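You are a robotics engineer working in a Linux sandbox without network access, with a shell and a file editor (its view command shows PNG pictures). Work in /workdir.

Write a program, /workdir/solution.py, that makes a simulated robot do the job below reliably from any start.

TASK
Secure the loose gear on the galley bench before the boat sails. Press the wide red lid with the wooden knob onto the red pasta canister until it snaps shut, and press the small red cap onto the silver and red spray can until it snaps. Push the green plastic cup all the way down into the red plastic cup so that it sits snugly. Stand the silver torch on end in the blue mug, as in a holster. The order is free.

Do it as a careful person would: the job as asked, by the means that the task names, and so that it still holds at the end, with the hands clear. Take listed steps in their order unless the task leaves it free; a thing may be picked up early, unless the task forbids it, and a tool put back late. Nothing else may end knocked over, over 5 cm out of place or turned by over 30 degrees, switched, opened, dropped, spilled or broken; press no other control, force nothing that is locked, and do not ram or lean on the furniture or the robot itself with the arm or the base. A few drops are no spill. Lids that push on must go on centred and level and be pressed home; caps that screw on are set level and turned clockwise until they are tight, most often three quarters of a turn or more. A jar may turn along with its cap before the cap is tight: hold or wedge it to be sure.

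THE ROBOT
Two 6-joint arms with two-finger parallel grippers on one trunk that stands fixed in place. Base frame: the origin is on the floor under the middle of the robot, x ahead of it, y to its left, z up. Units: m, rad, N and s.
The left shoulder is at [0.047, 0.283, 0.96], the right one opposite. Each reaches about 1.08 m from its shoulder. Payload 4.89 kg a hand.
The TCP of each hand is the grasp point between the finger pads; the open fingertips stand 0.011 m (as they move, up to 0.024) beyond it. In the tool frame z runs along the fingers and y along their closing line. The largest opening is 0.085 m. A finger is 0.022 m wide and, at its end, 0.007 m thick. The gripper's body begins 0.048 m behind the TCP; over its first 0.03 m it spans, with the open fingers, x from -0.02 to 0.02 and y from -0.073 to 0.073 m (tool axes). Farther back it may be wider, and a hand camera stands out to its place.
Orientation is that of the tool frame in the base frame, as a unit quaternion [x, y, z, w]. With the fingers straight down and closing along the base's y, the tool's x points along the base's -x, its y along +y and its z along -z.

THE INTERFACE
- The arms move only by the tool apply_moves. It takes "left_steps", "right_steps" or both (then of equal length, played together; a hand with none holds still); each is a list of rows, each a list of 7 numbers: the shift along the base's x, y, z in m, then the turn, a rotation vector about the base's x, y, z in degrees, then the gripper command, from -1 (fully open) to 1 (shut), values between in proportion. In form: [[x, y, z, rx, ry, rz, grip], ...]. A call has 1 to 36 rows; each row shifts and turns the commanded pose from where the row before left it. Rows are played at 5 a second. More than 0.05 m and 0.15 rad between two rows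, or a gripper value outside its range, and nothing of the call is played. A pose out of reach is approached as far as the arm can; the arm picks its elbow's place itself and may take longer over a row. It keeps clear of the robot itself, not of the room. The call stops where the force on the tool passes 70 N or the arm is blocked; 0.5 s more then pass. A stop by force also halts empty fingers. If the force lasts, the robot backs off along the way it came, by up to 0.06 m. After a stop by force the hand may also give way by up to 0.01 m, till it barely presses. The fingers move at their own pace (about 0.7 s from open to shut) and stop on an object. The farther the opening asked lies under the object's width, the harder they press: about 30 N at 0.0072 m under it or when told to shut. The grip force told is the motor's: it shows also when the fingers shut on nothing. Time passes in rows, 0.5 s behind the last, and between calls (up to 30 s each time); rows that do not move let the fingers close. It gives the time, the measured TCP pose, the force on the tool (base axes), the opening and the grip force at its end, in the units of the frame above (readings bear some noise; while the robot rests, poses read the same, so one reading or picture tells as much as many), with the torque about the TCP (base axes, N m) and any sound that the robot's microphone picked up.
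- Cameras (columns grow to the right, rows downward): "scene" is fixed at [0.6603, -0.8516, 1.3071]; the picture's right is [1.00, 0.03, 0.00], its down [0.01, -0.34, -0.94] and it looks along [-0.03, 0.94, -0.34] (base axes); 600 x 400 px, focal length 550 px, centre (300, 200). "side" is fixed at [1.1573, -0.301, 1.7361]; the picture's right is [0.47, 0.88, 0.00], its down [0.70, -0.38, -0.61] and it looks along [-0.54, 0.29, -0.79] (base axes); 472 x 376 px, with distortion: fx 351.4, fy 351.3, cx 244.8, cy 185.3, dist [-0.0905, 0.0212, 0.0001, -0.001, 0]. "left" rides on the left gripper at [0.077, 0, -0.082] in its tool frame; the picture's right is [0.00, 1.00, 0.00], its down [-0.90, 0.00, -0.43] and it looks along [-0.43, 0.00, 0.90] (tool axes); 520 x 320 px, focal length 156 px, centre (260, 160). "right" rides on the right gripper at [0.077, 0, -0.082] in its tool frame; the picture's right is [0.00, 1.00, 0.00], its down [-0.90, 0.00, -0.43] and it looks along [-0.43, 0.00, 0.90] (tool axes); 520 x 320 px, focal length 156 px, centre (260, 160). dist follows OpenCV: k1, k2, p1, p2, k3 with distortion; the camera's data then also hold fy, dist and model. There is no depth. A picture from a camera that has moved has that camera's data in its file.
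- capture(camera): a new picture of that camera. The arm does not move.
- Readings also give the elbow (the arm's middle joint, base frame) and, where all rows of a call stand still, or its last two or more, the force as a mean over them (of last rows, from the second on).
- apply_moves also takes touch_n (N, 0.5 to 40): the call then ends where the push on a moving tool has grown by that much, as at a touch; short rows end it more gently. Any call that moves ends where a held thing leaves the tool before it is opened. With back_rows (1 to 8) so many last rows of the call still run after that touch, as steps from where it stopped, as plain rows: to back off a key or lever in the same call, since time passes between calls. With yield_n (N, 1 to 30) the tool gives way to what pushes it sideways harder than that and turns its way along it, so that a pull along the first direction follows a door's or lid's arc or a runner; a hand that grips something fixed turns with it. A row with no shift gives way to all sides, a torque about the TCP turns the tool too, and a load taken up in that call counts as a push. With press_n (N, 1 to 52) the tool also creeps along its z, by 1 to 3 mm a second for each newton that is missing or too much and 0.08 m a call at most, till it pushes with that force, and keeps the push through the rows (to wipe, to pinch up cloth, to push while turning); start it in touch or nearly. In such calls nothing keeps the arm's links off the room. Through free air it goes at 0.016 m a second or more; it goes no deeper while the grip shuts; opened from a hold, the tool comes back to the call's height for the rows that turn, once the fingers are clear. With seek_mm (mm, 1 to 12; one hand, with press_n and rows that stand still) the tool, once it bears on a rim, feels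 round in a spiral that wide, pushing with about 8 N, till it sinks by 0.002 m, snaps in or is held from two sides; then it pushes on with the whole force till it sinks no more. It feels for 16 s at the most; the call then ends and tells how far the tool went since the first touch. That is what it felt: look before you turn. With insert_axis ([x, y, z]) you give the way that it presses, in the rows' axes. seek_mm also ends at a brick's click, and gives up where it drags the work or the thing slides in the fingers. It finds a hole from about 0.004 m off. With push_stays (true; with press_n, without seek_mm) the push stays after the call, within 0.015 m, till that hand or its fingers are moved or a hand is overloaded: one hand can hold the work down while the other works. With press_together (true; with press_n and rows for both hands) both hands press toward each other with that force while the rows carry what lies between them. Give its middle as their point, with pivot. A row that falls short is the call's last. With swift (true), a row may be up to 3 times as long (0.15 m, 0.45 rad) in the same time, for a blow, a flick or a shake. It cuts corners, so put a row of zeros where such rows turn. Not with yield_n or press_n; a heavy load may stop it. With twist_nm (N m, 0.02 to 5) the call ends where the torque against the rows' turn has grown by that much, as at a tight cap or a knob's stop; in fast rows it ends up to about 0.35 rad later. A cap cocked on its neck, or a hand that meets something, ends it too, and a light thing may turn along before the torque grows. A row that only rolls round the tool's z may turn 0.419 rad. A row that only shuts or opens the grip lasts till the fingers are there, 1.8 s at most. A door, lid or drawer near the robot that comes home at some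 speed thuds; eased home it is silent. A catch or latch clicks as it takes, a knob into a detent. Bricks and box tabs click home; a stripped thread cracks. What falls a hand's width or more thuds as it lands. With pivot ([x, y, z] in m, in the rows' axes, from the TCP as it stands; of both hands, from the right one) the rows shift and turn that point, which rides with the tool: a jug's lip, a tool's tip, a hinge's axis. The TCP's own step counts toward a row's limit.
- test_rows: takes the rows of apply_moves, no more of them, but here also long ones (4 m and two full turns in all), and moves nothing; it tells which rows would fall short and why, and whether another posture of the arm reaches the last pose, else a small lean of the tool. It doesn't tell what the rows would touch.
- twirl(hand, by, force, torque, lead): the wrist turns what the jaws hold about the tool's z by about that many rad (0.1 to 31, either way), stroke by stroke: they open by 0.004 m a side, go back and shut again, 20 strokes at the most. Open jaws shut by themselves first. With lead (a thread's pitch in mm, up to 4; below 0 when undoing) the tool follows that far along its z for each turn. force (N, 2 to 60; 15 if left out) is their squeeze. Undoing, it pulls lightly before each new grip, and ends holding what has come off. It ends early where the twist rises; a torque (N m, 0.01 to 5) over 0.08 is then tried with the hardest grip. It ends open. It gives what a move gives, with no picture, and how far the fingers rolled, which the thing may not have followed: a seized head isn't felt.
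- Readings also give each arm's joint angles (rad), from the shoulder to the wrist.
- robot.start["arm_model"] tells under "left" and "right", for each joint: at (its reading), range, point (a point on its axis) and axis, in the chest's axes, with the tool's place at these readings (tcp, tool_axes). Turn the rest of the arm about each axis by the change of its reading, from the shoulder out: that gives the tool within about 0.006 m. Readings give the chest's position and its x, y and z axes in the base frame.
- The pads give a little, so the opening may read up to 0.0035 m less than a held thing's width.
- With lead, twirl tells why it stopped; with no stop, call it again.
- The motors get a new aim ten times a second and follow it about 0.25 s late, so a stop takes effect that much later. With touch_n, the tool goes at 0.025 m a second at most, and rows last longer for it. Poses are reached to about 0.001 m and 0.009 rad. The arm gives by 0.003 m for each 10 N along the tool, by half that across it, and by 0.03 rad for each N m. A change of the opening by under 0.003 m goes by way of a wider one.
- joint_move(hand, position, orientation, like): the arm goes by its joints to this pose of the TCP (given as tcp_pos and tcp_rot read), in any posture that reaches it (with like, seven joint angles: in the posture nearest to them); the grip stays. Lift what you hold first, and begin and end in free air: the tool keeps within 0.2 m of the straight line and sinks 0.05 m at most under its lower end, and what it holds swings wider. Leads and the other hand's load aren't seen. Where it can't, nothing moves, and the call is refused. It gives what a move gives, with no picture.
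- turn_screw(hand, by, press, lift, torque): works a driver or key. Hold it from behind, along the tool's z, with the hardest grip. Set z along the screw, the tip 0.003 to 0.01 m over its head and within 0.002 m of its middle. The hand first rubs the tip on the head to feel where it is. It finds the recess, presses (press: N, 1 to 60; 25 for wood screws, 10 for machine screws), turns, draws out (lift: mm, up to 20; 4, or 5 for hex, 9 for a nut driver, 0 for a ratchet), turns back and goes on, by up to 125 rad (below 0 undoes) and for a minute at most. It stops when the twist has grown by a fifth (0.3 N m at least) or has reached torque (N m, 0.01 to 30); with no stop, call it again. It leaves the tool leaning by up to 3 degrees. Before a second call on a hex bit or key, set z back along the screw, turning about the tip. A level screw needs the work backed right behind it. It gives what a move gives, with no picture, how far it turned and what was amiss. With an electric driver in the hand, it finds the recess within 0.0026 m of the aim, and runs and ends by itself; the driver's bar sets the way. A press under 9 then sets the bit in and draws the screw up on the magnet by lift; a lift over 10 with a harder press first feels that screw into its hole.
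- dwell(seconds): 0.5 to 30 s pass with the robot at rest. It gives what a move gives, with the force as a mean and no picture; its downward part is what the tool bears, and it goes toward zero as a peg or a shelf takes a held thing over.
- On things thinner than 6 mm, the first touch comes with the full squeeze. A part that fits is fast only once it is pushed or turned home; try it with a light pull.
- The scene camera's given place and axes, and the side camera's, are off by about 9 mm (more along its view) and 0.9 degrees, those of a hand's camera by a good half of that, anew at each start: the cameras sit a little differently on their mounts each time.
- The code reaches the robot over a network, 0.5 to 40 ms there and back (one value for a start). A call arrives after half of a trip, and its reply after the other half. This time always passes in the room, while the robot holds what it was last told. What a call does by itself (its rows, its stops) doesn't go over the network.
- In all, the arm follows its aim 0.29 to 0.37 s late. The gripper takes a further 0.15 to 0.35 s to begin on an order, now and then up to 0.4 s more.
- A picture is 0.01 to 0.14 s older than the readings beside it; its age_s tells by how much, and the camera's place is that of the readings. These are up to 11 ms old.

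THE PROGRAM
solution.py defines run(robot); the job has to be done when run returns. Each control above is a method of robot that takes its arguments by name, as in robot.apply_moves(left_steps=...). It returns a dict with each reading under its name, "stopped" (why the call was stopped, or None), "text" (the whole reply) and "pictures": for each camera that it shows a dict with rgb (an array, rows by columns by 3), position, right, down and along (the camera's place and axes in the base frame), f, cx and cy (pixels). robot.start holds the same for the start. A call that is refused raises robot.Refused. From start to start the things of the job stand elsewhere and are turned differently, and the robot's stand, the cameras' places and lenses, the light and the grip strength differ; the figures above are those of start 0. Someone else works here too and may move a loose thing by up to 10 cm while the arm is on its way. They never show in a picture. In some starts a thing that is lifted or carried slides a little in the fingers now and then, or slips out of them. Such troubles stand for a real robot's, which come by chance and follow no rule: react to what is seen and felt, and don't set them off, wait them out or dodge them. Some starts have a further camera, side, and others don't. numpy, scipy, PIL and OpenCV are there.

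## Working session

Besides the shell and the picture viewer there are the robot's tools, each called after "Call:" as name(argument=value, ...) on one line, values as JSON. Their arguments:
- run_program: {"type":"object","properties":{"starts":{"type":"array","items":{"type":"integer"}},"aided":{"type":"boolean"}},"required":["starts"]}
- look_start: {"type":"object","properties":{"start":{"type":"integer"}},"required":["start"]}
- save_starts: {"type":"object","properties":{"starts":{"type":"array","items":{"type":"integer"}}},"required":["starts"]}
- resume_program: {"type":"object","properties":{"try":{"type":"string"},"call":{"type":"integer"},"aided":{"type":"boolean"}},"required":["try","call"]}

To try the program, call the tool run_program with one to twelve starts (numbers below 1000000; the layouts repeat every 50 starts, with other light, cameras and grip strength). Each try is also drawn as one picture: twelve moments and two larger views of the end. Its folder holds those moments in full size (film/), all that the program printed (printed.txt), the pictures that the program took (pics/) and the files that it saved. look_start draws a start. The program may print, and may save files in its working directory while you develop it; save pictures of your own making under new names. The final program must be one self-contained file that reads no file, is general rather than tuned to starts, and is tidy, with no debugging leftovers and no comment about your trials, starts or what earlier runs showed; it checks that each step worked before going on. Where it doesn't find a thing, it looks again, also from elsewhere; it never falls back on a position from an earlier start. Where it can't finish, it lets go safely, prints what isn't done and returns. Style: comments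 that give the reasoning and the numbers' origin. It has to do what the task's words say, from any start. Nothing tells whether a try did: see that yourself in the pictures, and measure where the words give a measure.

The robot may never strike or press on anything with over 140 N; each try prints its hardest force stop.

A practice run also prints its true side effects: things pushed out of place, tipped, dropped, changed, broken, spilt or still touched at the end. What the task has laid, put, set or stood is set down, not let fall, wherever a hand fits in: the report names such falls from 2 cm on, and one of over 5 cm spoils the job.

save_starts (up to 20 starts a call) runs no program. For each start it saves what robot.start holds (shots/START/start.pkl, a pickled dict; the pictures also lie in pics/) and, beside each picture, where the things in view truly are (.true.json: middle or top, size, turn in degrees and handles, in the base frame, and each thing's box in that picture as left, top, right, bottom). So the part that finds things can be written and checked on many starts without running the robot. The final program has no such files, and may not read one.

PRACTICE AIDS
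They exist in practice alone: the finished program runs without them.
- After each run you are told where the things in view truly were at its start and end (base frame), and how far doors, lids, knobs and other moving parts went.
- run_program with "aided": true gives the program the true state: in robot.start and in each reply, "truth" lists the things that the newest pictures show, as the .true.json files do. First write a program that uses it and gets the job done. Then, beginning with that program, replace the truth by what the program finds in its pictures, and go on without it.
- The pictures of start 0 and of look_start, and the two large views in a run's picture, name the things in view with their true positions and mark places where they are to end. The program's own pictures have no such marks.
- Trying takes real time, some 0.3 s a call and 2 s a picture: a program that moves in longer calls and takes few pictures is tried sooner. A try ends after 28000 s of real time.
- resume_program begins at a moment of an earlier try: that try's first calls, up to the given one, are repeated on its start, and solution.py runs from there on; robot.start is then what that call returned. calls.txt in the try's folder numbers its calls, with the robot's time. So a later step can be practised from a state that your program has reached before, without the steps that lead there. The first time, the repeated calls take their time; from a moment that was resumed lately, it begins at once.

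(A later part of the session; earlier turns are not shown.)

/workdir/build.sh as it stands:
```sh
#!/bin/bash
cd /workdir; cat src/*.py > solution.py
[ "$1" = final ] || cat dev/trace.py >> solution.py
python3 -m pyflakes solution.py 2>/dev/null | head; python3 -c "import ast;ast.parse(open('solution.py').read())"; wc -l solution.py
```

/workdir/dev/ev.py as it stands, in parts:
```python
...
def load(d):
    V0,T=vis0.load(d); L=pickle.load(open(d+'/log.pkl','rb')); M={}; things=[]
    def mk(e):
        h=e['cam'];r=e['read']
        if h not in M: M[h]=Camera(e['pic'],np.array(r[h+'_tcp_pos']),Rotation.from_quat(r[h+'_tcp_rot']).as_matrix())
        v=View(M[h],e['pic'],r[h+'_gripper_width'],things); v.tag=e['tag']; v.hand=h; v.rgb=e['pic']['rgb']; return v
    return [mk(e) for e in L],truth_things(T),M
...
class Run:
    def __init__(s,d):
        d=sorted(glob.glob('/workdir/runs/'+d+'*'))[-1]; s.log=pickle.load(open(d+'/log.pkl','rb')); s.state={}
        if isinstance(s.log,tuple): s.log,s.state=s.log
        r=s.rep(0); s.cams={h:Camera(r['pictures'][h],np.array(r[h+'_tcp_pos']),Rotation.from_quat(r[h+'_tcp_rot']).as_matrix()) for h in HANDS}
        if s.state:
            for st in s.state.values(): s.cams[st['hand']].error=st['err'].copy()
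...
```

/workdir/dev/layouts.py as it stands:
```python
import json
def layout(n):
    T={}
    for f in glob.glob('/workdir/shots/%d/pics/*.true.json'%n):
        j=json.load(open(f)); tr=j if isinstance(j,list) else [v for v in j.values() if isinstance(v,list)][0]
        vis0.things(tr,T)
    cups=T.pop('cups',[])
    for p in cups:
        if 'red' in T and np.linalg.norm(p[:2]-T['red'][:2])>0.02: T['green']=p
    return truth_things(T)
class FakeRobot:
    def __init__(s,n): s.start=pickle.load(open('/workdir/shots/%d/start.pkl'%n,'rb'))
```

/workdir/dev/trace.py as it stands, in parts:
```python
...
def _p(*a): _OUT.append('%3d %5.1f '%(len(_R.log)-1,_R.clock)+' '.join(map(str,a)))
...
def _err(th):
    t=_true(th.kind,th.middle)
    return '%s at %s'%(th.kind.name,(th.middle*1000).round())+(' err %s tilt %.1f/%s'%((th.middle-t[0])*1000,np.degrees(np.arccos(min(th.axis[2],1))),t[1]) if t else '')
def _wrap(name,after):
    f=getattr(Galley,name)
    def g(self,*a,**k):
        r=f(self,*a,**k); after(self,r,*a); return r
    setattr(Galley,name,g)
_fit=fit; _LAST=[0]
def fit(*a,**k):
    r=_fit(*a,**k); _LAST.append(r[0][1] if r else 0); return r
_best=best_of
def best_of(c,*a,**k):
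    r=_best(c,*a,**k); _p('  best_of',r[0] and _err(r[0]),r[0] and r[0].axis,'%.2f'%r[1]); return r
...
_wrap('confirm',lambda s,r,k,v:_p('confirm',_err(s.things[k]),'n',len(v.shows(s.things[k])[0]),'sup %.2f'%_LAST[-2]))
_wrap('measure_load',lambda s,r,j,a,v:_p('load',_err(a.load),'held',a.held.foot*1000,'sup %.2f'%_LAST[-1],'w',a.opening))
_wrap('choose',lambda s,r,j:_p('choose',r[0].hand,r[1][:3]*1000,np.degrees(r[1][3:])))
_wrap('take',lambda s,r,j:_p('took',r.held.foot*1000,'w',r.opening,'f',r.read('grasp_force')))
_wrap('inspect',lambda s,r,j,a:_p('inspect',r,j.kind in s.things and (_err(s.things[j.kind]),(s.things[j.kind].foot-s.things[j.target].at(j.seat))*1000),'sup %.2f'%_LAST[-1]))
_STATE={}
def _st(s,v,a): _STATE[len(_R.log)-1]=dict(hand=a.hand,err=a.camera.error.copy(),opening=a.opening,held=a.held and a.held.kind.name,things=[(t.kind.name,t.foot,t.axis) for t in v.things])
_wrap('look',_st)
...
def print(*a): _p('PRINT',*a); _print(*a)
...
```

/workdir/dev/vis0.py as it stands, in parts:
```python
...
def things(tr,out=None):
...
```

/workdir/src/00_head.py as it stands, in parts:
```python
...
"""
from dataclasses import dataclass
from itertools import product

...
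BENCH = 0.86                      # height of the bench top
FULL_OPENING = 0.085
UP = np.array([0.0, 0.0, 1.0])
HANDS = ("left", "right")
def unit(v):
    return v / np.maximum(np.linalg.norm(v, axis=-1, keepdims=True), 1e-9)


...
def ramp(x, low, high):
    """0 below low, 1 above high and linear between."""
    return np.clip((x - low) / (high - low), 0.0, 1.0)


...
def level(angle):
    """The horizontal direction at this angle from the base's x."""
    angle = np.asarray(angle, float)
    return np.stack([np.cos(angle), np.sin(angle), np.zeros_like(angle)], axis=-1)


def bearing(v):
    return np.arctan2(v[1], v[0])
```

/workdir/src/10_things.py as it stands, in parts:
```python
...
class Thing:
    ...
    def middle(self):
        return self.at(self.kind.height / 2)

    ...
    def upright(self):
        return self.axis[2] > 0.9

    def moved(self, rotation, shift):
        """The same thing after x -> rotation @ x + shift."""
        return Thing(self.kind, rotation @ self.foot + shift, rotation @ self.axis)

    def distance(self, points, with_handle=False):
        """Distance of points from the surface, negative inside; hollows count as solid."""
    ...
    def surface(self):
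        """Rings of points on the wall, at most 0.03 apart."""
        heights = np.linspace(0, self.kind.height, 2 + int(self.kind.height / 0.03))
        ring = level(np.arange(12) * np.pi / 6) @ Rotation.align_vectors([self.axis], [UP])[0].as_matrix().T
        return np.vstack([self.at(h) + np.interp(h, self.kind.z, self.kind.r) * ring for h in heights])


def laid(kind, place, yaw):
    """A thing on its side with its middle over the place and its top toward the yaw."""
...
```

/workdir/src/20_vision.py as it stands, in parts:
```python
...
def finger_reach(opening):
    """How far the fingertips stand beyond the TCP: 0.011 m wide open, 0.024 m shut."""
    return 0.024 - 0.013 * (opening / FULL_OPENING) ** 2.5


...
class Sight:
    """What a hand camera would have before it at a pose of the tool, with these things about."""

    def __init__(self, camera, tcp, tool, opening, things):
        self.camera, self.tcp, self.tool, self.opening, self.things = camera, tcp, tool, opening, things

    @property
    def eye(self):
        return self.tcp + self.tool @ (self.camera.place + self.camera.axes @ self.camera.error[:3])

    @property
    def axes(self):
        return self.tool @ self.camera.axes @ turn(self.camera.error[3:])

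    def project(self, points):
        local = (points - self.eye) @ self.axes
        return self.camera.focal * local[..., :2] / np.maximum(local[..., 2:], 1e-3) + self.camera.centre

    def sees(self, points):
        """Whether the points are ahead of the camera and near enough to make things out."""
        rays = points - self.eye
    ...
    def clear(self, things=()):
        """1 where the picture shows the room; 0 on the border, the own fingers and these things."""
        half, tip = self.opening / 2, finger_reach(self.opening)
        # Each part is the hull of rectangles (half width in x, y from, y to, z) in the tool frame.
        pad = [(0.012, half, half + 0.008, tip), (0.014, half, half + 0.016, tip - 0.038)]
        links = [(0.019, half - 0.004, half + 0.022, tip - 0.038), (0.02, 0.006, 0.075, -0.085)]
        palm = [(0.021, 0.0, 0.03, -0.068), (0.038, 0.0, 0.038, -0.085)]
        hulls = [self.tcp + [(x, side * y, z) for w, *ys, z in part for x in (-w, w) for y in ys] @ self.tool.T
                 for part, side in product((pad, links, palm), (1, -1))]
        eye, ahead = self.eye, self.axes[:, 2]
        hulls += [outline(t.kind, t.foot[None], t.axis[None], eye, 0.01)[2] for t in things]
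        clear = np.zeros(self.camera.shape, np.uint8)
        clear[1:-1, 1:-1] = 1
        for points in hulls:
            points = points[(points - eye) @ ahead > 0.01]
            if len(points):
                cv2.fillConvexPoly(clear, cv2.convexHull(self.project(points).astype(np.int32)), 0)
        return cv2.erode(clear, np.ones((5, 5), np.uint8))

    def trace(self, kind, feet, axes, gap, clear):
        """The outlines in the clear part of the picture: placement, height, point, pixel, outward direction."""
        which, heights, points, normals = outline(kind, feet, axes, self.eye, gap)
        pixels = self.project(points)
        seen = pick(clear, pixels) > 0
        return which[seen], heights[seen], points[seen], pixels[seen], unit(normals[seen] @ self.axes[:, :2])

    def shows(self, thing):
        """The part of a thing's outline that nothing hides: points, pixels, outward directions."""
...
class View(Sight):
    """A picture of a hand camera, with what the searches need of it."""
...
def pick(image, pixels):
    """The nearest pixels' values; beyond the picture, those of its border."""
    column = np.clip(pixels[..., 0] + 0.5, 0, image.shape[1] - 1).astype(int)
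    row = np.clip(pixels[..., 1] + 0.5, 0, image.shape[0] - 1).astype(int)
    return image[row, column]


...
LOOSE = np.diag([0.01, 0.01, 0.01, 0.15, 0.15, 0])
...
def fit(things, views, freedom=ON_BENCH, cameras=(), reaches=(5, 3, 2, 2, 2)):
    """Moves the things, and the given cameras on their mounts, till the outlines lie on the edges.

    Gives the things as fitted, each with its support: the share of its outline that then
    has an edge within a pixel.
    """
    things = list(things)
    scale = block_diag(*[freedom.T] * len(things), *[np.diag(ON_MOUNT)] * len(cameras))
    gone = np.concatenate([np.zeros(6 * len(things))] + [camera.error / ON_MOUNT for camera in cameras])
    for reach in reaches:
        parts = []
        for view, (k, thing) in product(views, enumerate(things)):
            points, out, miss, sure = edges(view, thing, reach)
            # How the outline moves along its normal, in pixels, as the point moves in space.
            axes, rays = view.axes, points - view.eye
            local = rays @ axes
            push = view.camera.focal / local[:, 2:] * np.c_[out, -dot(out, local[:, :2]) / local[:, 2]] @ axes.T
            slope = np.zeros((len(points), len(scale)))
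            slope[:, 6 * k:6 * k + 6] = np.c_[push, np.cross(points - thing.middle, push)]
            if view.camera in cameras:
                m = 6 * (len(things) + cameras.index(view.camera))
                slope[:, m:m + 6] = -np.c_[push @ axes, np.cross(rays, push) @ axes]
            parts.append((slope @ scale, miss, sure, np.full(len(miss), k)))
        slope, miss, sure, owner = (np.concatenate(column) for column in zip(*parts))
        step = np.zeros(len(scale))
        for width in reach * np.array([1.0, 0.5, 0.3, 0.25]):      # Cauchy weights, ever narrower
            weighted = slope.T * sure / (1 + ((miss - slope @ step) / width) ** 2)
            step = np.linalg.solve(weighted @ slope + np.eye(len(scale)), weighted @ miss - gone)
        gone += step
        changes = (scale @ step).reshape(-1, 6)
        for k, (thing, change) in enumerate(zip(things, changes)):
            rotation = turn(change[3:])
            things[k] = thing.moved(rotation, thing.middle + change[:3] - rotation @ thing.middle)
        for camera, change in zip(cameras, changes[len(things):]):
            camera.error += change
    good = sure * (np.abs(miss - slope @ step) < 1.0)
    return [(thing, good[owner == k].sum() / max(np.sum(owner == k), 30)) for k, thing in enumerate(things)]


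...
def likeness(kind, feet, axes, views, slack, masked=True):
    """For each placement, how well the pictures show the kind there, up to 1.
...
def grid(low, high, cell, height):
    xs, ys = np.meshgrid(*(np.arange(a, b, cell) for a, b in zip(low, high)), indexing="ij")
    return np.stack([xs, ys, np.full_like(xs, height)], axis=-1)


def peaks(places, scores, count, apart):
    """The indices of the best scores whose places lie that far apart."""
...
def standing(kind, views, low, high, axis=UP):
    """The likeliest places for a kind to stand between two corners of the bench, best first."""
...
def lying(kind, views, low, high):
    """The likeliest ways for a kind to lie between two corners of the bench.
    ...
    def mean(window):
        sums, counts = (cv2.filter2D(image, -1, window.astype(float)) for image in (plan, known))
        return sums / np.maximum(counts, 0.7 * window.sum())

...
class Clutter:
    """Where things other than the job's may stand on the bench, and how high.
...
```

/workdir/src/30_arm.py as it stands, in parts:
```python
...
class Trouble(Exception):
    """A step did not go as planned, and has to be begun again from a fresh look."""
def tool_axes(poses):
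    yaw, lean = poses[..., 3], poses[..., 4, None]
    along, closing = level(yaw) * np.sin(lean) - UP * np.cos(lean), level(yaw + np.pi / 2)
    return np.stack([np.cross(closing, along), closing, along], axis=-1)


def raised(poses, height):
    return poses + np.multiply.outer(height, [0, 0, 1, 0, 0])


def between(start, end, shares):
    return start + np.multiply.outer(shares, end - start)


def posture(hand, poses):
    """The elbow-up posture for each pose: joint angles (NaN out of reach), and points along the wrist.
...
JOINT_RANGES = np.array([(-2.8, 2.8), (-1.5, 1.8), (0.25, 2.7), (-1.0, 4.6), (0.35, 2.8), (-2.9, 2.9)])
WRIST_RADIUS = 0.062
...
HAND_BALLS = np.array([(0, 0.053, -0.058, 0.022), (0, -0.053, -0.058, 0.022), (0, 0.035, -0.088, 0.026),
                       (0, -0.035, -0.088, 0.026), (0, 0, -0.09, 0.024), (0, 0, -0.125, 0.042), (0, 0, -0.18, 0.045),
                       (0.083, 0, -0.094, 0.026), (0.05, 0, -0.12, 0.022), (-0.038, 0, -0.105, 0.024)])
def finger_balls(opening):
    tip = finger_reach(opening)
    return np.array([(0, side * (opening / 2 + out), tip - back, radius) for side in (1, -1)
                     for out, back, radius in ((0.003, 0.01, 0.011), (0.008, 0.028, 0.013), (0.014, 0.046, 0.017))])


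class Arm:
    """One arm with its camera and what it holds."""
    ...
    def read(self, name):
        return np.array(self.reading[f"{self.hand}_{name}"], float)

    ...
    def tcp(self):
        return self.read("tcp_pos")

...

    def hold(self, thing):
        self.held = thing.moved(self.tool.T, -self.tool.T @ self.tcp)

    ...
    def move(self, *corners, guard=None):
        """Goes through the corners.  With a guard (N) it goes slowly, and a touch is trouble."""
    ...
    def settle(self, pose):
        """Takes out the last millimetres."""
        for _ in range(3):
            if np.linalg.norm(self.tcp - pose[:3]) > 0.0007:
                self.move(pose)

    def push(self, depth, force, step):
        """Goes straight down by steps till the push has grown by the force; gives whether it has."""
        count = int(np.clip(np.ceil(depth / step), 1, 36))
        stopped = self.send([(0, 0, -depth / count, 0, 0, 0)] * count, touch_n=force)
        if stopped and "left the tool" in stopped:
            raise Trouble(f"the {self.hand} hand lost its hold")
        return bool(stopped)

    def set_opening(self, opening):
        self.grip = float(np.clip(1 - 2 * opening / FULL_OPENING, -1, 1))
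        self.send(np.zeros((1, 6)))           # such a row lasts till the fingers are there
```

View /workdir/v/c.png

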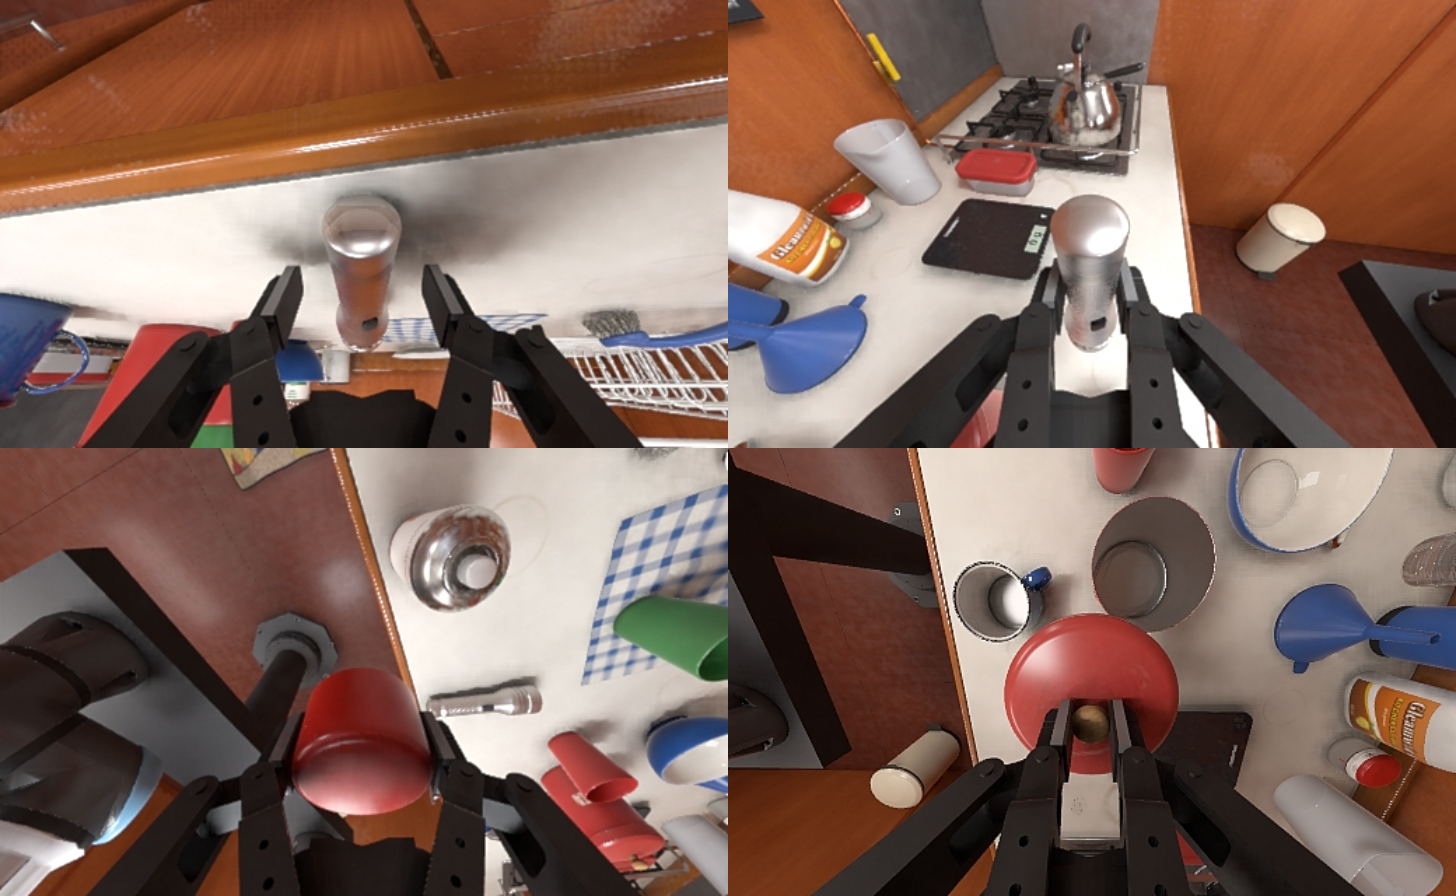

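```bash
cd /workdir && python3 - <<'E'
import re
def sub(f,a,b):
    s=open(f).read(); assert s.count(a)==1,(f,a,s.count(a)); open(f,'w').write(s.replace(a,b))
V='src/20_vision.py'
sub(V,"palm = [(0.021, 0.0, 0.03, -0.068), (0.038, 0.0, 0.038, -0.085)]","palm = [(0.021, 0.0, 0.03, -0.051), (0.038, 0.0, 0.038, -0.075)]")
sub(V,"""    has an edge within a pixel.
""","""    has an edge within a pixel, or from close by within the profile's own error of 1.2 mm.
""")
sub(V,"""            parts.append((slope @ scale, miss, sure, np.full(len(miss), k)))
        slope, miss, sure, owner = (""","""            slack = np.maximum(0.0012 * view.camera.focal / local[:, 2], 1.0)
            parts.append((slope @ scale, miss, sure, slack, np.full(len(miss), k)))
        slope, miss, sure, slack, owner = (""")
sub(V,"good = sure * (np.abs(miss - slope @ step) < 1.0)","good = sure * (np.abs(miss - slope @ step) < slack)")
sub(V,'''def best_of(''','''def perched(kind, target, seat, views):
    """The likeliest ways for a kind to sit on its target: home, skewed on the rim, or leaning inside."""
    ways = level(np.arange(12) * np.pi / 6)
    poses = [(target.at(height) + away * way, unit(UP + slope * way))
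             for height, way in product((seat, (seat + target.kind.height) / 2), ways)
             for away, slope in ((0, 0), (0.008, 0), (0.02, 0), (0.008, 0.2), (0.008, -0.2), (0.014, -0.45))]
    feet, axes = map(np.array, zip(*poses))
    scores = likeness(kind, feet, axes, views, 3, masked=False)
    best = peaks(feet + kind.height * axes, scores, 4, 0.01)
    return [Thing(kind, target.at(seat), UP)] + [Thing(kind, feet[i], axes[i]) for i in best]


def covering(thing, views):
    """How much of a painted thing's top shows its colour.  It tells a lid from the bare rim below it."""
    kind = thing.kind
    ring = thing.at(min(kind.height, kind.painted)) + 0.6 * kind.radius * level(np.arange(12) * np.pi / 6)
    shares = [pick(view.colours[kind.colour], pixels)[pick(view.clear(), pixels) > 0]
              for view in views for pixels in [view.project(ring)]]
    return np.concatenate(shares + [[0.0]]).mean() if kind.painted else 1.0


def best_of(''')
A='src/30_arm.py'
sub(A,"(0, -0.035, -0.088, 0.026), (0, 0, -0.09, 0.024), (0, 0, -0.125, 0.042), (0, 0, -0.18, 0.045),","(0, -0.035, -0.088, 0.026), (0, 0, -0.075, 0.025), (0, 0, -0.12, 0.042), (0, 0, -0.18, 0.045),")
sub(A,'''    def hold(self, thing):''','''    @property
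    def safe_height(self):
        """The TCP's height at which the hand and its load clear the capped can, the tallest thing."""
        hang = self.tcp[2] - self.load.surface()[:, 2].min() if self.held else 0.0
        return BENCH + 0.21 + max(hang, 0.05)

    def hold(self, thing):''')
sub(A,'''        """Goes straight down by steps till the push has grown by the force; gives whether it has."""''','''        """Goes straight down by steps till the push has grown by the force; gives whether it met anything."""''')
sub(A,'''        return bool(stopped)
''','''        # A weak grip slides before it gives the whole force.
        return bool(stopped) or self.read("wrist_force")[2] > 4
''')
E
cat > src/40_plan.py <<'E'
# ---------------------------------------------------------------- choosing poses

@dataclass(frozen=True)
class Job:
    """A thing to be put on or into another.  Heights count from each one's foot."""
    text: str
    kind: Kind
    target: Kind
    seat: float           # the height on the target where the thing's foot ends
    hold: float           # the height where the fingers take the thing
    width: float          # how wide it is there
    room: float           # how far below that the fingertips may reach
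    opening: float        # of the fingers, on their way in and out
    push: float           # the force that brings it home
    lead: float           # how far above its seat the target already guides it
    tips: tuple = None    # for pressing on top of it: the fingers' opening and the height they meet
    snaps: bool = False
    play: float = 0.004   # how far off the target's middle it may end


# The torch comes last, as it is the easiest to knock over.  It stands on its wide head and
# is held just behind its switch, where its weight twists it least in the fingers.
JOBS = [
    Job("press the wide lid onto the pasta canister", LID, CANISTER, seat=0.1215, hold=0.038, width=0.021,
        room=0.0115, opening=0.06, push=15, lead=0.008, tips=(0.045, 0.023), snaps=True),
    Job("press the cap onto the spray can", CAP, CAN, seat=0.13, hold=0.026, width=0.066,
        room=0.02, opening=FULL_OPENING, push=22, lead=0.008, tips=(0.01, 0.046), snaps=True),
    Job("push the green cup into the red cup", GREEN_CUP, RED_CUP, seat=0.0445, hold=0.092, width=0.0735,
        room=0.03, opening=FULL_OPENING, push=12, lead=0.03, tips=(0.066, 0.1)),
    Job("stand the torch in the mug", TORCH, MUG, seat=0.004, hold=0.106, width=0.028,
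        room=0.022, opening=0.07, push=2.5, lead=0.03, play=0.02),
]
YAWS = np.radians(np.arange(0, 360, 10))
LEANS = np.radians(np.arange(-75, 76, 7.5))


def strain(hand, poses, opening, things, clutter, held=None, handled=()):
    """How ill each pose suits the arm: 0 is easy, infinite is out of reach or in collision.

    held is a thing in the tool frame.  The things in handled stand in for those of their
    kinds; the fingers and the held thing may touch them, and the hand may come closer.
    """
    angles, wrist = posture(hand, poses)
    margins = np.nan_to_num(np.minimum(angles - JOINT_RANGES[:, 0], JOINT_RANGES[:, 1] - angles), nan=-1).min(axis=1)
    balls = [HAND_BALLS, finger_balls(opening)]
    if held:
        balls.append(np.pad(held.surface(), ((0, 0), (0, 1))))
    balls = np.vstack(balls)
    centres = np.concatenate([wrist, poses[:, None, :3] + balls[:, :3] @ tool_axes(poses).transpose(0, 2, 1)], axis=1)
    radii = np.append([WRIST_RADIUS] * wrist.shape[1], balls[:, 3])
    body = wrist.shape[1] + len(HAND_BALLS)
    gaps = (centres[:, :body, 2] - radii[:body] - BENCH).min(axis=1)
    for thing in things:
        if all(thing.kind is not other.kind for other in handled):
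            gaps = np.minimum(gaps, (thing.distance(centres, with_handle=True) - radii).min(axis=1))
    for thing in handled:
        gaps = np.minimum(gaps, 2 * (thing.distance(centres[:, :body], with_handle=True) - radii[:body]).min(axis=1))
    cost = ramp(margins, 0.4, 0) ** 2 + 3 * ramp(gaps, 0.035, 0) ** 2
    if clutter:
        rims = [centres + 0.7 * radii[:, None] * way for way in level(np.arange(4) * np.pi / 2)]
        tops = np.max([clutter.top(rim) for rim in rims], axis=0)
        depths = (tops > BENCH) * (tops + 0.015 + radii - centres[..., 2])
        cost += 0.5 * ramp(depths[:, :body], 0, 0.04).sum(axis=1) + ramp(depths[:, body:], 0, 0.04).max(axis=1)
    return np.where((margins > 0) & (gaps > 0.003), cost, np.inf)


def route(hand, start, goal, cost_of):
    """The cheapest way to a pose: straight up, across, straight down.  Gives its corners, or None.

    The last joint can't turn all round, so the yaw may have to go the long way.  At the end of
    its reach the arm may have to draw in first, and a leaning hand to straighten before it turns.
    """
    best, best_cost = None, np.inf
    nearest = np.round((start[3] - goal[3]) / (2 * np.pi))
    shoulder = np.array([0.06, 0.42 if hand == "left" else -0.42])
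    for vias, turns, rise in product(([], [0.5], [0.2, 0.8]), (0, 1, -1), (0, 0.03, 0.06, 0.1, 0.15)):
        end = goal + [0, 0, 0, 2 * np.pi * (nearest + turns), 0]
        height = max(start[2], end[2]) + rise
        first, last = raised(start, height - start[2]), raised(end, height - end[2])
        middles = between(first, last, vias)
        offsets = middles[:, :2] - shoulder
        middles[:, :2] = shoulder + unit(offsets) * np.minimum(np.linalg.norm(offsets, axis=1, keepdims=True), 0.7)
        if len(vias) == 2:
            middles[:, 3:] = (start[3], 0), (end[3], 0)
        corners = [start, first, *middles, last, end]
        sizes = np.linalg.norm(np.diff(corners, axis=0) * [1, 1, 1, 0.12, 0.2], axis=1)
        if sizes.sum() >= best_cost or abs(end[3] - start[3]) > 7:
            continue
        poses = np.vstack([between(a, b, np.linspace(0, 1, 2 + int(size / 0.015)))
                           for a, b, size in zip(corners, corners[1:], sizes)])
        costs = cost_of(poses)
        # The arm is at the start already: if that is tight, it only must not get worse.
        leaving = np.cumprod(np.isinf(costs)).astype(bool) & (np.arange(len(poses)) < 2 + sizes[0] / 0.015)
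        cost = sizes.sum() + 0.1 * costs[~leaving].sum()
        if cost < best_cost and np.nanmax(np.abs(np.diff(posture(hand, poses)[0], axis=0))) < 1:
            best, best_cost = corners, cost
    return best


def square_yaws(thing):
    """The yaws at which the fingers close square to a thing's axis: all, if it is upright."""
    yaws = bearing(thing.axis) + YAWS
    return yaws[np.abs(level(yaws + np.pi / 2) @ thing.axis) < 0.1]


def grasps(job, thing):
    """The poses from which the fingers can take the thing."""
    point = thing.at(job.hold)
    room = job.room if thing.upright else point[2] - BENCH - 0.003
    poses = np.array([(*point, yaw, lean) for yaw, lean in product(square_yaws(thing), LEANS)])
    # Draw back till the fingertips' lower corners (a finger is 0.022 m wide) clear what lies below.
    sin, cos = np.abs(np.sin(poses[:, 4])), np.cos(poses[:, 4])
    back = np.maximum(finger_reach(job.width) - (room - 0.011 * sin) / cos, 0)
    poses[:, :3] -= back[:, None] * tool_axes(poses)[..., 2]
    return poses[back < finger_reach(job.width) - 0.004]


def in_tool(thing, pose):
    tool = tool_axes(pose)
    return thing.moved(tool.T, -tool.T @ pose[:3])


def placings(held, goal):
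    """The poses that bring a held thing into the goal's place, one for each of its square yaws."""
    poses = np.zeros((len(square_yaws(goal)), 5))
    poses[:, 3] = square_yaws(goal)
    lean = np.arctan2(-held.axis[0], -held.axis[2]) - np.arctan2(level(poses[:, 3]) @ goal.axis, goal.axis[2])
    poses[:, 4] = (lean + np.pi) % (2 * np.pi) - np.pi
    poses[:, :3] = goal.foot - tool_axes(poses) @ held.foot
    return poses


E
cat > src/50_galley.py <<'E'
# ---------------------------------------------------------------- finding one's way about the bench

# In the order in which they are sought: each one found is masked out for those that look like it.
KINDS = [GREEN_CUP, CANISTER, LID, MUG, RED_CUP, CAP, CAN, TORCH]
WHOLE_BENCH = (0.42, -0.6), (1.1, 0.68)       # as far as the arms reach
SURE = 0.45                                   # look-alikes stay below this, the things themselves above
# Poses of the right hand that show its half of the bench from all sides; the left mirrors them.
SURVEY = np.array([(0.60, -0.22, 1.22, 0, 0), (0.84, -0.20, 1.15, 0, 0.26), (0.66, -0.40, 1.12, -1.3, -0.26),
                   (0.70, -0.17, 1.12, 1.3, 0), (0.62, -0.24, 1.13, 2.6, -0.35)])
PARKED = np.array([0.38, -0.55, 1.25, 0, 0])


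def for_hand(hand, pose):
    return pose * [1, -1, 1, -1, 1] if hand == "left" else pose


class Bench:
    """What is known of the bench, and how the arms move and look about on it."""

    def __init__(self, robot):
        self.robot = robot
        self.arms = [Arm(robot, hand) for hand in HANDS]
        self.things = {}              # by kind: where it was last seen; held and lost things are left out
        self.lost = {}                # by kind: where to begin looking for it
        self.views = {}               # by kind: pictures that show it where it is now
        self.rounds = 0               # how often the whole bench was looked over
        self.clutter = None

    @property
    def holder(self):
        return next((arm for arm in self.arms if arm.held), None)

    def costs(self, arm, poses, opening=None, held=None, handled=()):
        return strain(arm.hand, poses, arm.opening if opening is None else opening, self.things.values(),
                      self.clutter, held or arm.held, handled)

    def go(self, arm, goal):
        """Takes the arm to a pose through free air, once the other arm is parked; gives whether it could."""
        corners = route(arm.hand, arm.pose, goal, lambda poses: self.costs(arm, poses))
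        if corners is None:
            return False
        for other in self.arms:
            if other is not arm:
                self.park(other)
        arm.move(*corners)
        return True

    def travel(self, arm, goal):
        if not self.go(arm, goal):
            raise Trouble(f"the {arm.hand} arm has no clear way")

    def park(self, arm):
        parked = for_hand(arm.hand, PARKED)
        if np.linalg.norm(arm.tcp - parked[:3]) > 0.02:
            corners = route(arm.hand, arm.pose, parked, lambda poses: self.costs(arm, poses))
            if corners is None:
                raise Trouble(f"the {arm.hand} arm has no clear way back")
            arm.move(*corners)

    def rise(self, arm, height):
        """Goes straight up to a height, or as near to it as the arm reaches."""
        poses = raised(arm.pose, np.linspace(0, max(height - arm.tcp[2], 0), 20))
        reached = np.nan_to_num(posture(arm.hand, poses)[0][:, 2]) > JOINT_RANGES[2, 0]
        arm.move(poses[max(np.cumprod(reached).sum() - 1, 0)])

    def about(self, arm, pose=None):
        """The things that can hide one another, with the arm's load as it is at this pose."""
        if arm.held is None:
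            return list(self.things.values())
        return [*self.things.values(), arm.load if pose is None else arm.held.moved(tool_axes(pose), pose[:3])]

    def look(self, arm):
        picture = self.robot.capture(camera=arm.hand)["pictures"][arm.hand]
        return View(arm.camera, picture, arm.opening, self.about(arm))

    def look_at(self, arm, thing, height, turns, count):
        """Pictures of a thing from so many sides, with the TCP at a height and one of these (yaw, lean)."""
        poses = np.array([(*(thing.middle + away * level(way))[:2], height, *turn_)
                          for way, away, turn_ in product(YAWS[::3], (0.07, 0.12, 0.18), turns)])
        costs = self.costs(arm, poses)
        poses, costs = poses[costs < 3], costs[costs < 3]
        merits, sides = [], []
        for pose, cost in zip(poses, costs):
            sight = Sight(arm.camera, pose[:3], tool_axes(pose), arm.opening, self.about(arm, pose))
            ray = sight.eye - thing.middle
            merits.append(len(sight.shows(thing)[0]) / np.linalg.norm(ray) ** 0.5 / (1 + cost))
            sides.append(unit(ray))
        views = []
        for pose in poses[peaks(np.array(sides), np.array(merits), count + 2, 0.6)]:
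            if len(views) < count and self.go(arm, pose):
                views.append(self.look(arm))
        return views

    def look_all_round(self):
        """Pictures of the whole bench, each time from somewhat different places."""
        aside = 0.06 * min(self.rounds, 1) * level(2.4 * self.rounds)
        self.rounds += 1
        views = []
        for arm in [self.holder] if self.holder else self.arms:
            for pose in SURVEY:
                pose = for_hand(arm.hand, pose + [*aside, 0, 0])
                pose[2] = max(pose[2], arm.safe_height)
                if arm.held:
                    pose[4] = arm.pose[4]
                if self.go(arm, pose):
                    views.append(self.look(arm))
        return views

    def survey(self):
        """Finds the things, and by them how the cameras sit on the hands."""
        views, cameras = self.look_all_round(), [arm.camera for arm in self.arms]
        # A wrong guess or two is outvoted here, and the true cameras then tell right from wrong.
        painted = [kind for kind in KINDS if kind.painted]
        guesses = [thing for kind in painted for thing in standing(kind, views, *WHOLE_BENCH)[:1]]
        fit(guesses, views, cameras=cameras, reaches=(8, 6, 4, 3, 2))
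        for kind in KINDS:
            self.find(kind, views, *WHOLE_BENCH)
            for view in views:
                view.things = list(self.things.values())
        fitted = fit(self.things.values(), views, cameras=cameras, reaches=(3, 2, 2))
        self.things = {thing.kind: thing for thing, _ in fitted}
        self.clutter = Clutter(views, list(self.things.values()))

    def find(self, kind, views, low, high):
        """Seeks a thing between two corners of the bench, as it stands or as it may have fallen."""
        ways = [lambda: standing(kind, views, low, high), lambda: lying(kind, views, low, high),
                lambda: standing(kind, views, low, high, -UP)]
        others = [thing for thing in self.things.values() if thing.kind is not kind]
        best, sureness = None, SURE
        for way in ways[1::-1] if kind is TORCH else ways:
            free = [c for c in way() if all(o.distance(c.middle) > 0.01 or o.foot[2] > c.middle[2] for o in others)]
            thing, sure = best_of(free, views)
            if sure > sureness:
                best, sureness = thing, sure
            if sureness > SURE + 0.12:
                break
        for job in JOBS:
            if job.kind is kind and job.target in self.things and sureness <= SURE + 0.12:
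                thing, sure = best_of(perched(kind, self.things[job.target], job.seat, views), views, LOOSE)
                if sure > sureness and covering(thing, views) > 0.5:
                    best = thing
        if best:
            self.note(best, views)
        return best is not None

    def note(self, thing, views=()):
        self.things[thing.kind], self.views[thing.kind] = thing, list(views)
        self.lost.pop(thing.kind, None)

    def lose(self, kind):
        self.lost[kind] = self.things.pop(kind).middle

    def locate(self, kind):
        """Finds a lost thing, first round its last place and then on the whole bench; gives whether it did."""
        if kind in self.lost:
            place = self.lost.pop(kind)
            arm = self.holder or self.arms[int(place[1] < 0)]
            turns = [arm.pose[3:]] if arm.held else list(product(YAWS[::9], (0, 0.45)))
            views = self.look_at(arm, Thing(kind, np.append(place[:2], BENCH), UP), arm.safe_height, turns, 3)
            if views:                 # it may have been moved by 0.1 m, or have rolled somewhat farther
                self.find(kind, views, place[:2] - 0.16, place[:2] + 0.16)
        if kind not in self.things:
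            views = self.look_all_round()
            return bool(views) and self.find(kind, views, *WHOLE_BENCH)
        return True

    def confirm(self, kind, view):
        """Checks in a new picture that a thing is still there, and betters its place."""
        thing = self.things[kind]
        if len(view.shows(thing)[0]) < 30:
            return
        if fit([thing], [view])[0][1] < 0.4:
            self.lose(kind)
            raise Trouble(f"the {kind.name} is not where it was")
        views = [view] + [v for v in self.views[kind] if np.linalg.norm(v.eye - thing.middle) < 0.3]
        self.note(fit([thing], views, reaches=(3, 2, 2))[0][0], views)

    def resting_places(self, kind, near):
        """Ways to stand or lay a thing on free parts of the bench, behind its rail; the nearest first."""
        places = grid((0.62, -0.45), (0.92, 0.46), 0.04, BENCH).reshape(-1, 3)
        others = [thing for thing in self.things.values() if thing.kind is not kind]
        for place in sorted(places, key=lambda place: np.linalg.norm((place - near)[:2])):
            ways = [laid(kind, place, yaw) for yaw in YAWS[::3]] if kind is TORCH else [Thing(kind, place, UP)]
            for thing in ways:
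                points = thing.surface()
                if (self.clutter.top(points).max() <= BENCH
                        and all(other.distance(points, with_handle=True).min() > 0.03 for other in others)):
                    yield thing


# ---------------------------------------------------------------- the work

EASY = 1.5                # a plan with less strain is not worth a regrasp


class Galley(Bench):
    """The steps of the work."""

    def __init__(self, robot):
        super().__init__(robot)
        self.home = set()             # the jobs whose thing was heard or felt to go home
        self.pressed = set()          # the jobs whose thing was pressed with the fingertips as it now sits

    def seat(self, job):
        """The job's thing as it is to end."""
        return Thing(job.kind, self.things[job.target].at(job.seat), UP)

    def headroom(self, job, goal):
        """How far above its goal the thing is clear of the rim, if the goal is its seat."""
        return 0.025 + (job.target.height - job.seat if self.on_target(job, goal) else 0)

    def on_target(self, job, thing):
        return job.target in self.things and np.linalg.norm(thing.foot - self.seat(job).foot) < 0.04

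    def placing_costs(self, job, arm, held, goal):
        """What it costs, at each of the placings, to bring the load to a goal and let go of it."""
        poses = placings(held, goal)
        handled = [goal] + ([self.things[job.target]] if self.on_target(job, goal) else [])
        costs = sum(share * self.costs(arm, raised(poses, lift), job.opening, held, handled)
                    for share, lift in ((1, 0), (0.5, self.headroom(job, goal))))
        # Leaning the other way, the camera sees less of what lies below the load.
        return costs + 0.3 * poses[:, 4] ** 2 + 0.3 * ramp(-poses[:, 4], 0.3, 1.0) * goal.upright

    def choose(self, job, thing, goal):
        """The least strain with which the thing is brought to a goal, and the arm and the grasp for that."""
        poses = grasps(job, thing)
        options = [(np.inf, None, None)]
        for arm in self.arms:
            taking = sum(share * self.costs(arm, raised(poses, lift), job.opening, handled=[thing])
                         for share, lift in ((1, 0), (0.3, 0.05), (0.3, 0.11)))
            taking += 0.3 * poses[:, 4] ** 2 + 0.02 * np.abs(np.nan_to_num(posture(arm.hand, poses)[0][:, 5]))
            putting = {}              # it depends only on how the thing lies in the fingers
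            for pose, cost in zip(poses[np.isfinite(taking)], taking[np.isfinite(taking)]):
                held = in_tool(thing, pose)
                key = tuple(np.round(held.axis[::2], 2))
                if key not in putting:
                    putting[key] = self.placing_costs(job, arm, held, goal).min()
                options.append((cost + putting[key], arm, pose))
        return min(options, key=lambda option: option[0])

    def fetch(self, job):
        """Picks the thing up for its seat.  Where that is awkward, it is first put in a better place."""
        thing = self.things[job.kind]
        cost, arm, grasp = self.choose(job, thing, self.seat(job))
        detour, least = None, cost - 0.5
        for rest in islice(self.resting_places(job.kind, thing.middle), 60):
            if cost < EASY or least < EASY:
                break
            onward = self.choose(job, rest, self.seat(job))[0]
            there, *how = self.choose(job, thing, rest) if onward < least else [np.inf]
            if there + onward < least:
                detour, least = (*how, rest), there + onward
        if detour:
            arm, grasp, rest = detour
            self.take(job, arm, grasp)
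            self.set_down(job, arm, rest)
            cost, arm, grasp = self.choose(job, rest, self.seat(job))
        if np.isinf(cost):
            raise Trouble(f"no grasp brings the {job.kind.name} to the {job.target.name}")
        self.take(job, arm, grasp)

    def take(self, job, arm, grasp):
        """Picks the thing up, looking at it again on each stage of the way down."""
        planned = self.things[job.kind]
        clear = planned.surface()[:, 2].max() - grasp[2] + 0.026      # the fingertips are then above it
        arm.set_opening(job.opening)
        self.travel(arm, raised(grasp, clear + 0.07))
        for lift in (clear + 0.012, 0, 0):
            self.confirm(job.kind, self.look(arm))
            thing, pose = self.things[job.kind], grasp.copy()
            pose[:3] += thing.at(job.hold) - planned.at(job.hold)
            pose[3] += np.cross(planned.axis, thing.axis)[2]
            if np.linalg.norm(raised(pose, lift)[:3] - arm.tcp) > 0.001:
                arm.move(raised(pose, lift), guard=4)
        arm.set_opening(0)
        if abs(arm.opening - job.width) > 0.006:
            self.lose(job.kind)
            raise Trouble(f"the fingers did not close on the {job.kind.name}")
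        # The fingers have drawn it into their middle plane.
        arm.hold(self.things.pop(job.kind))
        arm.held = Thing(job.kind, arm.held.foot * [1, 0, 1], unit(arm.held.axis * [1, 0, 1]))
        self.home.discard(job)
        self.pressed.discard(job)
        self.measure_load(job, arm, self.look(arm))
        self.rise(arm, arm.tcp[2] + self.headroom(job, planned))

    def measure_load(self, job, arm, view):
        """Sees whether the load has slid or swung in the fingers."""
        if abs(arm.opening - job.width) > 0.012:
            raise Trouble(f"the {job.kind.name} has slipped out of the fingers")
        load, (x, y, z) = arm.load, arm.tool.T
        freedom = block_diag([0.004 * x, 0.001 * y, 0.004 * z], [0.01 * x, 0.06 * y, 0.01 * z])
        (seen, support), = fit([load], [view], freedom)
        if support > 0.4 and max(np.linalg.norm(seen.at(h) - load.at(h)) for h in (0, job.kind.height)) > 0.004:
            arm.hold(seen)

    def best_placing(self, job, arm, goal):
        """The number of the placing that suits the arm best, or None."""
        rolls = posture(arm.hand, np.vstack([arm.pose, placings(arm.held, goal)]))[0][:, 5]
        costs = self.placing_costs(job, arm, arm.held, goal) + 0.02 * np.abs(np.nan_to_num(rolls[1:] - rolls[0]))
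        return costs.argmin() if np.isfinite(costs.min()) else None

    def set_down(self, job, arm, rest):
        """Sets the load down on the bench, by touch."""
        way = self.best_placing(job, arm, rest)
        if way is None:
            raise Trouble(f"the {job.kind.name} can't be set down there")
        for lift in (0.06, 0.025):
            self.travel(arm, raised(placings(arm.held, rest)[way], lift))
            self.measure_load(job, arm, self.look(arm))
        if not arm.push(0.04, 2.5, 0.0015):
            raise Trouble(f"the {job.kind.name} did not meet the bench")
        self.let_go(job, arm, rest)

    def put_back(self, job, arm):
        """Frees the hand of a load that it can't bring home."""
        for rest in self.resting_places(job.kind, arm.load.middle):
            if self.best_placing(job, arm, rest) is not None:
                return self.set_down(job, arm, rest)
        raise Trouble(f"there is no room for the {job.kind.name}")

    def put(self, job, arm):
        """Brings the load over its seat, looks at both, and lowers it till it is home."""
        way, lift = self.best_placing(job, arm, self.seat(job)), self.headroom(job, self.seat(job))
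        if way is None:
            self.put_back(job, arm)
            raise Trouble(f"the {job.target.name} is out of this grasp's reach")

        def above(height):
            return raised(placings(arm.held, self.seat(job))[way], height)

        # Right above the target the load hides it, so look from beside it first.
        for view in self.look_at(arm, self.things[job.target], above(lift + 0.015)[2], [above(0)[3:]], 1):
            self.measure_load(job, arm, view)
            self.confirm(job.target, view)
        self.travel(arm, above(lift))
        view = self.look(arm)
        self.measure_load(job, arm, view)
        self.confirm(job.target, view)

        arm.settle(above(lift - 0.015))
        arm.heard = ""
        arm.push(lift - 0.02, 4, 0.004)                   # gently, to 5 mm above the seat
        early = arm.tcp[2] - above(0)[2]
        if early > job.lead and "snap" not in arm.heard:
            raise Trouble(f"the {job.kind.name} met the {job.target.name} too early")
        if not arm.push(max(early, 0) + job.lead, job.push, 0.001) and "snap" not in arm.heard:
            self.lose(job.target)
            raise Trouble(f"the {job.kind.name} did not meet the {job.target.name}")
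        if "snap" in arm.heard or not job.snaps:
            self.home.add(job)
        self.let_go(job, arm, self.seat(job))

    def let_go(self, job, arm, thing):
        """Opens before it lifts, or the fingers would pull a lid off again."""
        arm.set_opening(job.opening)
        arm.held = None
        self.note(thing)
        self.rise(arm, thing.surface()[:, 2].max() + 0.05)

    def press(self, job):
        """Presses the thing home with the fingertips, which can't slide as the grip can."""
        (opening, height), seat = job.tips, self.seat(job)
        poses = np.array([(*seat.at(height), yaw, lean) for yaw, lean in product(YAWS, LEANS)])
        tool = tool_axes(poses)
        # Leaning fingers meet it with their lower corners.
        poses[:, :3] -= finger_reach(opening) * tool[..., 2] + 0.011 * np.sign(poses[:, 4:].round(3)) * tool[..., 0]
        costs = np.array([self.costs(arm, poses, opening, handled=[seat, self.things[job.target]])
                          + 2 * poses[:, 4] ** 2 - 0.02 * np.cos(poses[:, 3] - arm.pose[3])
                          + 0.1 * np.linalg.norm(arm.tcp - seat.foot) for arm in self.arms])
        if np.isinf(costs.min()):
            raise Trouble(f"the {job.kind.name} is out of reach")
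        hand, way = np.unravel_index(costs.argmin(), costs.shape)
        arm, pose = self.arms[hand], poses[way]
        clear = self.things[job.kind].surface()[:, 2].max() - seat.at(height)[2] + 0.015
        arm.set_opening(opening)
        self.travel(arm, raised(pose, clear + 0.03))
        self.confirm(job.target, self.look(arm))
        arm.settle(raised(pose, clear))
        arm.heard = ""
        self.pressed.add(job)
        arm.push(clear + 0.004, 3, 0.003)
        if arm.push(0.02, job.push + 5, 0.001) and ("snap" in arm.heard or arm.tcp[2] < pose[2] + 0.002):
            self.home.add(job)
        self.rise(arm, pose[2] + clear + 0.025)

    def inspect(self, job):
        """Looks from two sides at the thing on its target; gives whether it sits centred, level and low."""
        seat = self.seat(job)
        arm = min(self.arms, key=lambda arm: np.linalg.norm(arm.tcp - seat.foot))
        views = self.look_at(arm, seat, seat.at(job.kind.height)[2] + 0.05, [arm.pose[3:], (0, 0), (0, 0.45)], 2)
        if not views:
            raise Trouble(f"the {job.target.name} can't be looked at")
        (target, support), = fit([self.things[job.target]], views)
        thing, sure = best_of(perched(job.kind, target, job.seat, views), views, LOOSE)
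        if sure < 0.3 or covering(thing, views) < 0.5:
            self.lose(job.kind)
            self.lose(job.target)
            return False
        self.note(thing, views)
        offset = thing.foot - target.at(job.seat)
        return np.linalg.norm(offset[:2]) < job.play and offset[2] < 0.004 and thing.axis[2] > np.cos(0.07)

    def do(self, job):
        """One attempt at a job, from wherever it stands; gives whether it is then done."""
        for kind in [job.target, *([] if self.holder else [job.kind]), *self.lost]:
            if not self.locate(kind) and kind in (job.kind, job.target):
                raise Trouble(f"the {kind.name} is not to be seen")
        if not self.holder:
            # A thing that sits on its target already gets a press; if that doesn't help, it is put on anew.
            offset = self.things[job.kind].foot - self.seat(job).foot
            sits = np.linalg.norm(offset[:2]) < 1.5 * job.play and abs(offset[2]) < 0.02
            if sits and job not in self.pressed:
                self.home.discard(job)
            else:
                self.fetch(job)
        if self.holder:
            self.put(job, self.holder)
        if job not in self.home:
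            if job.tips:
                self.press(job)
            else:
                self.home.add(job)
                self.pressed.add(job)
        return self.inspect(job) and job in self.home

    def recover(self, job):
        """After trouble, lets things come to rest, sees what the hands still hold, and gets them clear."""
        reading = self.robot.dwell(seconds=1.0)
        for arm in self.arms:
            arm.reading = reading
            if arm.held and abs(arm.opening - job.width) > 0.012:
                self.lost[job.kind], arm.held = arm.load.middle, None
            if arm.held is None and arm.grip > 0.9:
                arm.set_opening(job.opening)
            self.rise(arm, arm.safe_height)

    def finish(self, job):
        """Works at a job till it is done or plainly can't be; gives whether it is."""
        for attempt in range(6):
            try:
                if attempt:
                    self.recover(job)
                if self.do(job):
                    return True
            except (Trouble, self.robot.Refused) as trouble:
                print(f"Beginning again: {trouble}.")
        for _ in range(2):
            with suppress(Trouble, self.robot.Refused):
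                self.recover(job)
                if self.holder:
                    self.put_back(job, self.holder)
        return False


def run(robot):
    galley = Galley(robot)
    galley.survey()
    for job in JOBS:
        if not galley.finish(job):
            print(f"Not done: {job.text}.")
    for arm in galley.arms:
        galley.park(arm)
E
python3 - <<'E'
def sub(f,a,b):
    s=open(f).read(); assert s.count(a)==1,(f,a,s.count(a)); open(f,'w').write(s.replace(a,b))
sub('/workdir/src/00_head.py',"from dataclasses import dataclass\nfrom itertools import product","from contextlib import suppress\nfrom dataclasses import dataclass\nfrom itertools import islice, product")
T='/workdir/dev/trace.py'
sub(T,"""def fit(*a,**k):
    r=_fit(*a,**k); _LAST.append(r[0][1] if r else 0); return r""","""_FITS=[None]
def fit(*a,**k):
    r=_fit(*a,**k); _LAST.append(r[0][1] if r else 0); _FITS[0]=r; return r
_cov=covering
def covering(*a):
    r=_cov(*a); _p('  covering %.2f'%r); return r""")
sub(T,"""_p('load',_err(a.load),'held',a.held.foot*1000,'sup %.2f'%_LAST[-1],'w',a.opening))""","""_p('load',_err(a.load),'held',a.held.foot*1000,'seen',(_FITS[0][0][0].middle-a.load.middle)@a.tool*1000,'%.1f'%np.degrees(np.cross(a.load.axis,_FITS[0][0][0].axis)@a.tool[:,1]),'sup %.2f'%_LAST[-1],'w',a.opening))""")
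sub(T,"""_wrap('choose',lambda s,r,j:_p('choose',r[0].hand,r[1][:3]*1000,np.degrees(r[1][3:])))
_wrap('take',lambda s,r,j:_p('took',r.held.foot*1000,'w',r.opening,'f',r.read('grasp_force')))
_wrap('inspect',lambda s,r,j,a:_p('inspect',r,j.kind in s.things and (_err(s.things[j.kind]),(s.things[j.kind].foot-s.things[j.target].at(j.seat))*1000),'sup %.2f'%_LAST[-1]))""","""def _before(name,fn):
    f=getattr(Galley,name)
    def g(self,*a,**k):
        fn(self,*a); return f(self,*a,**k)
    setattr(Galley,name,g)
_before('take',lambda s,j,a,g:_p('TAKE',j.kind.name,a.hand,g[:3]*1000,np.degrees(g[3:])))
_before('set_down',lambda s,j,a,g:_p('SETDOWN',g.middle*1000,g.axis))
_before('press',lambda s,j:_p('PRESS'))
_before('let_go',lambda s,j,a,t:_p('letgo',a.tcp*1000,np.degrees(a.pose[3:]),'foot-goal',(a.load.foot-t.foot)*1000,'f',a.read('grasp_force')))
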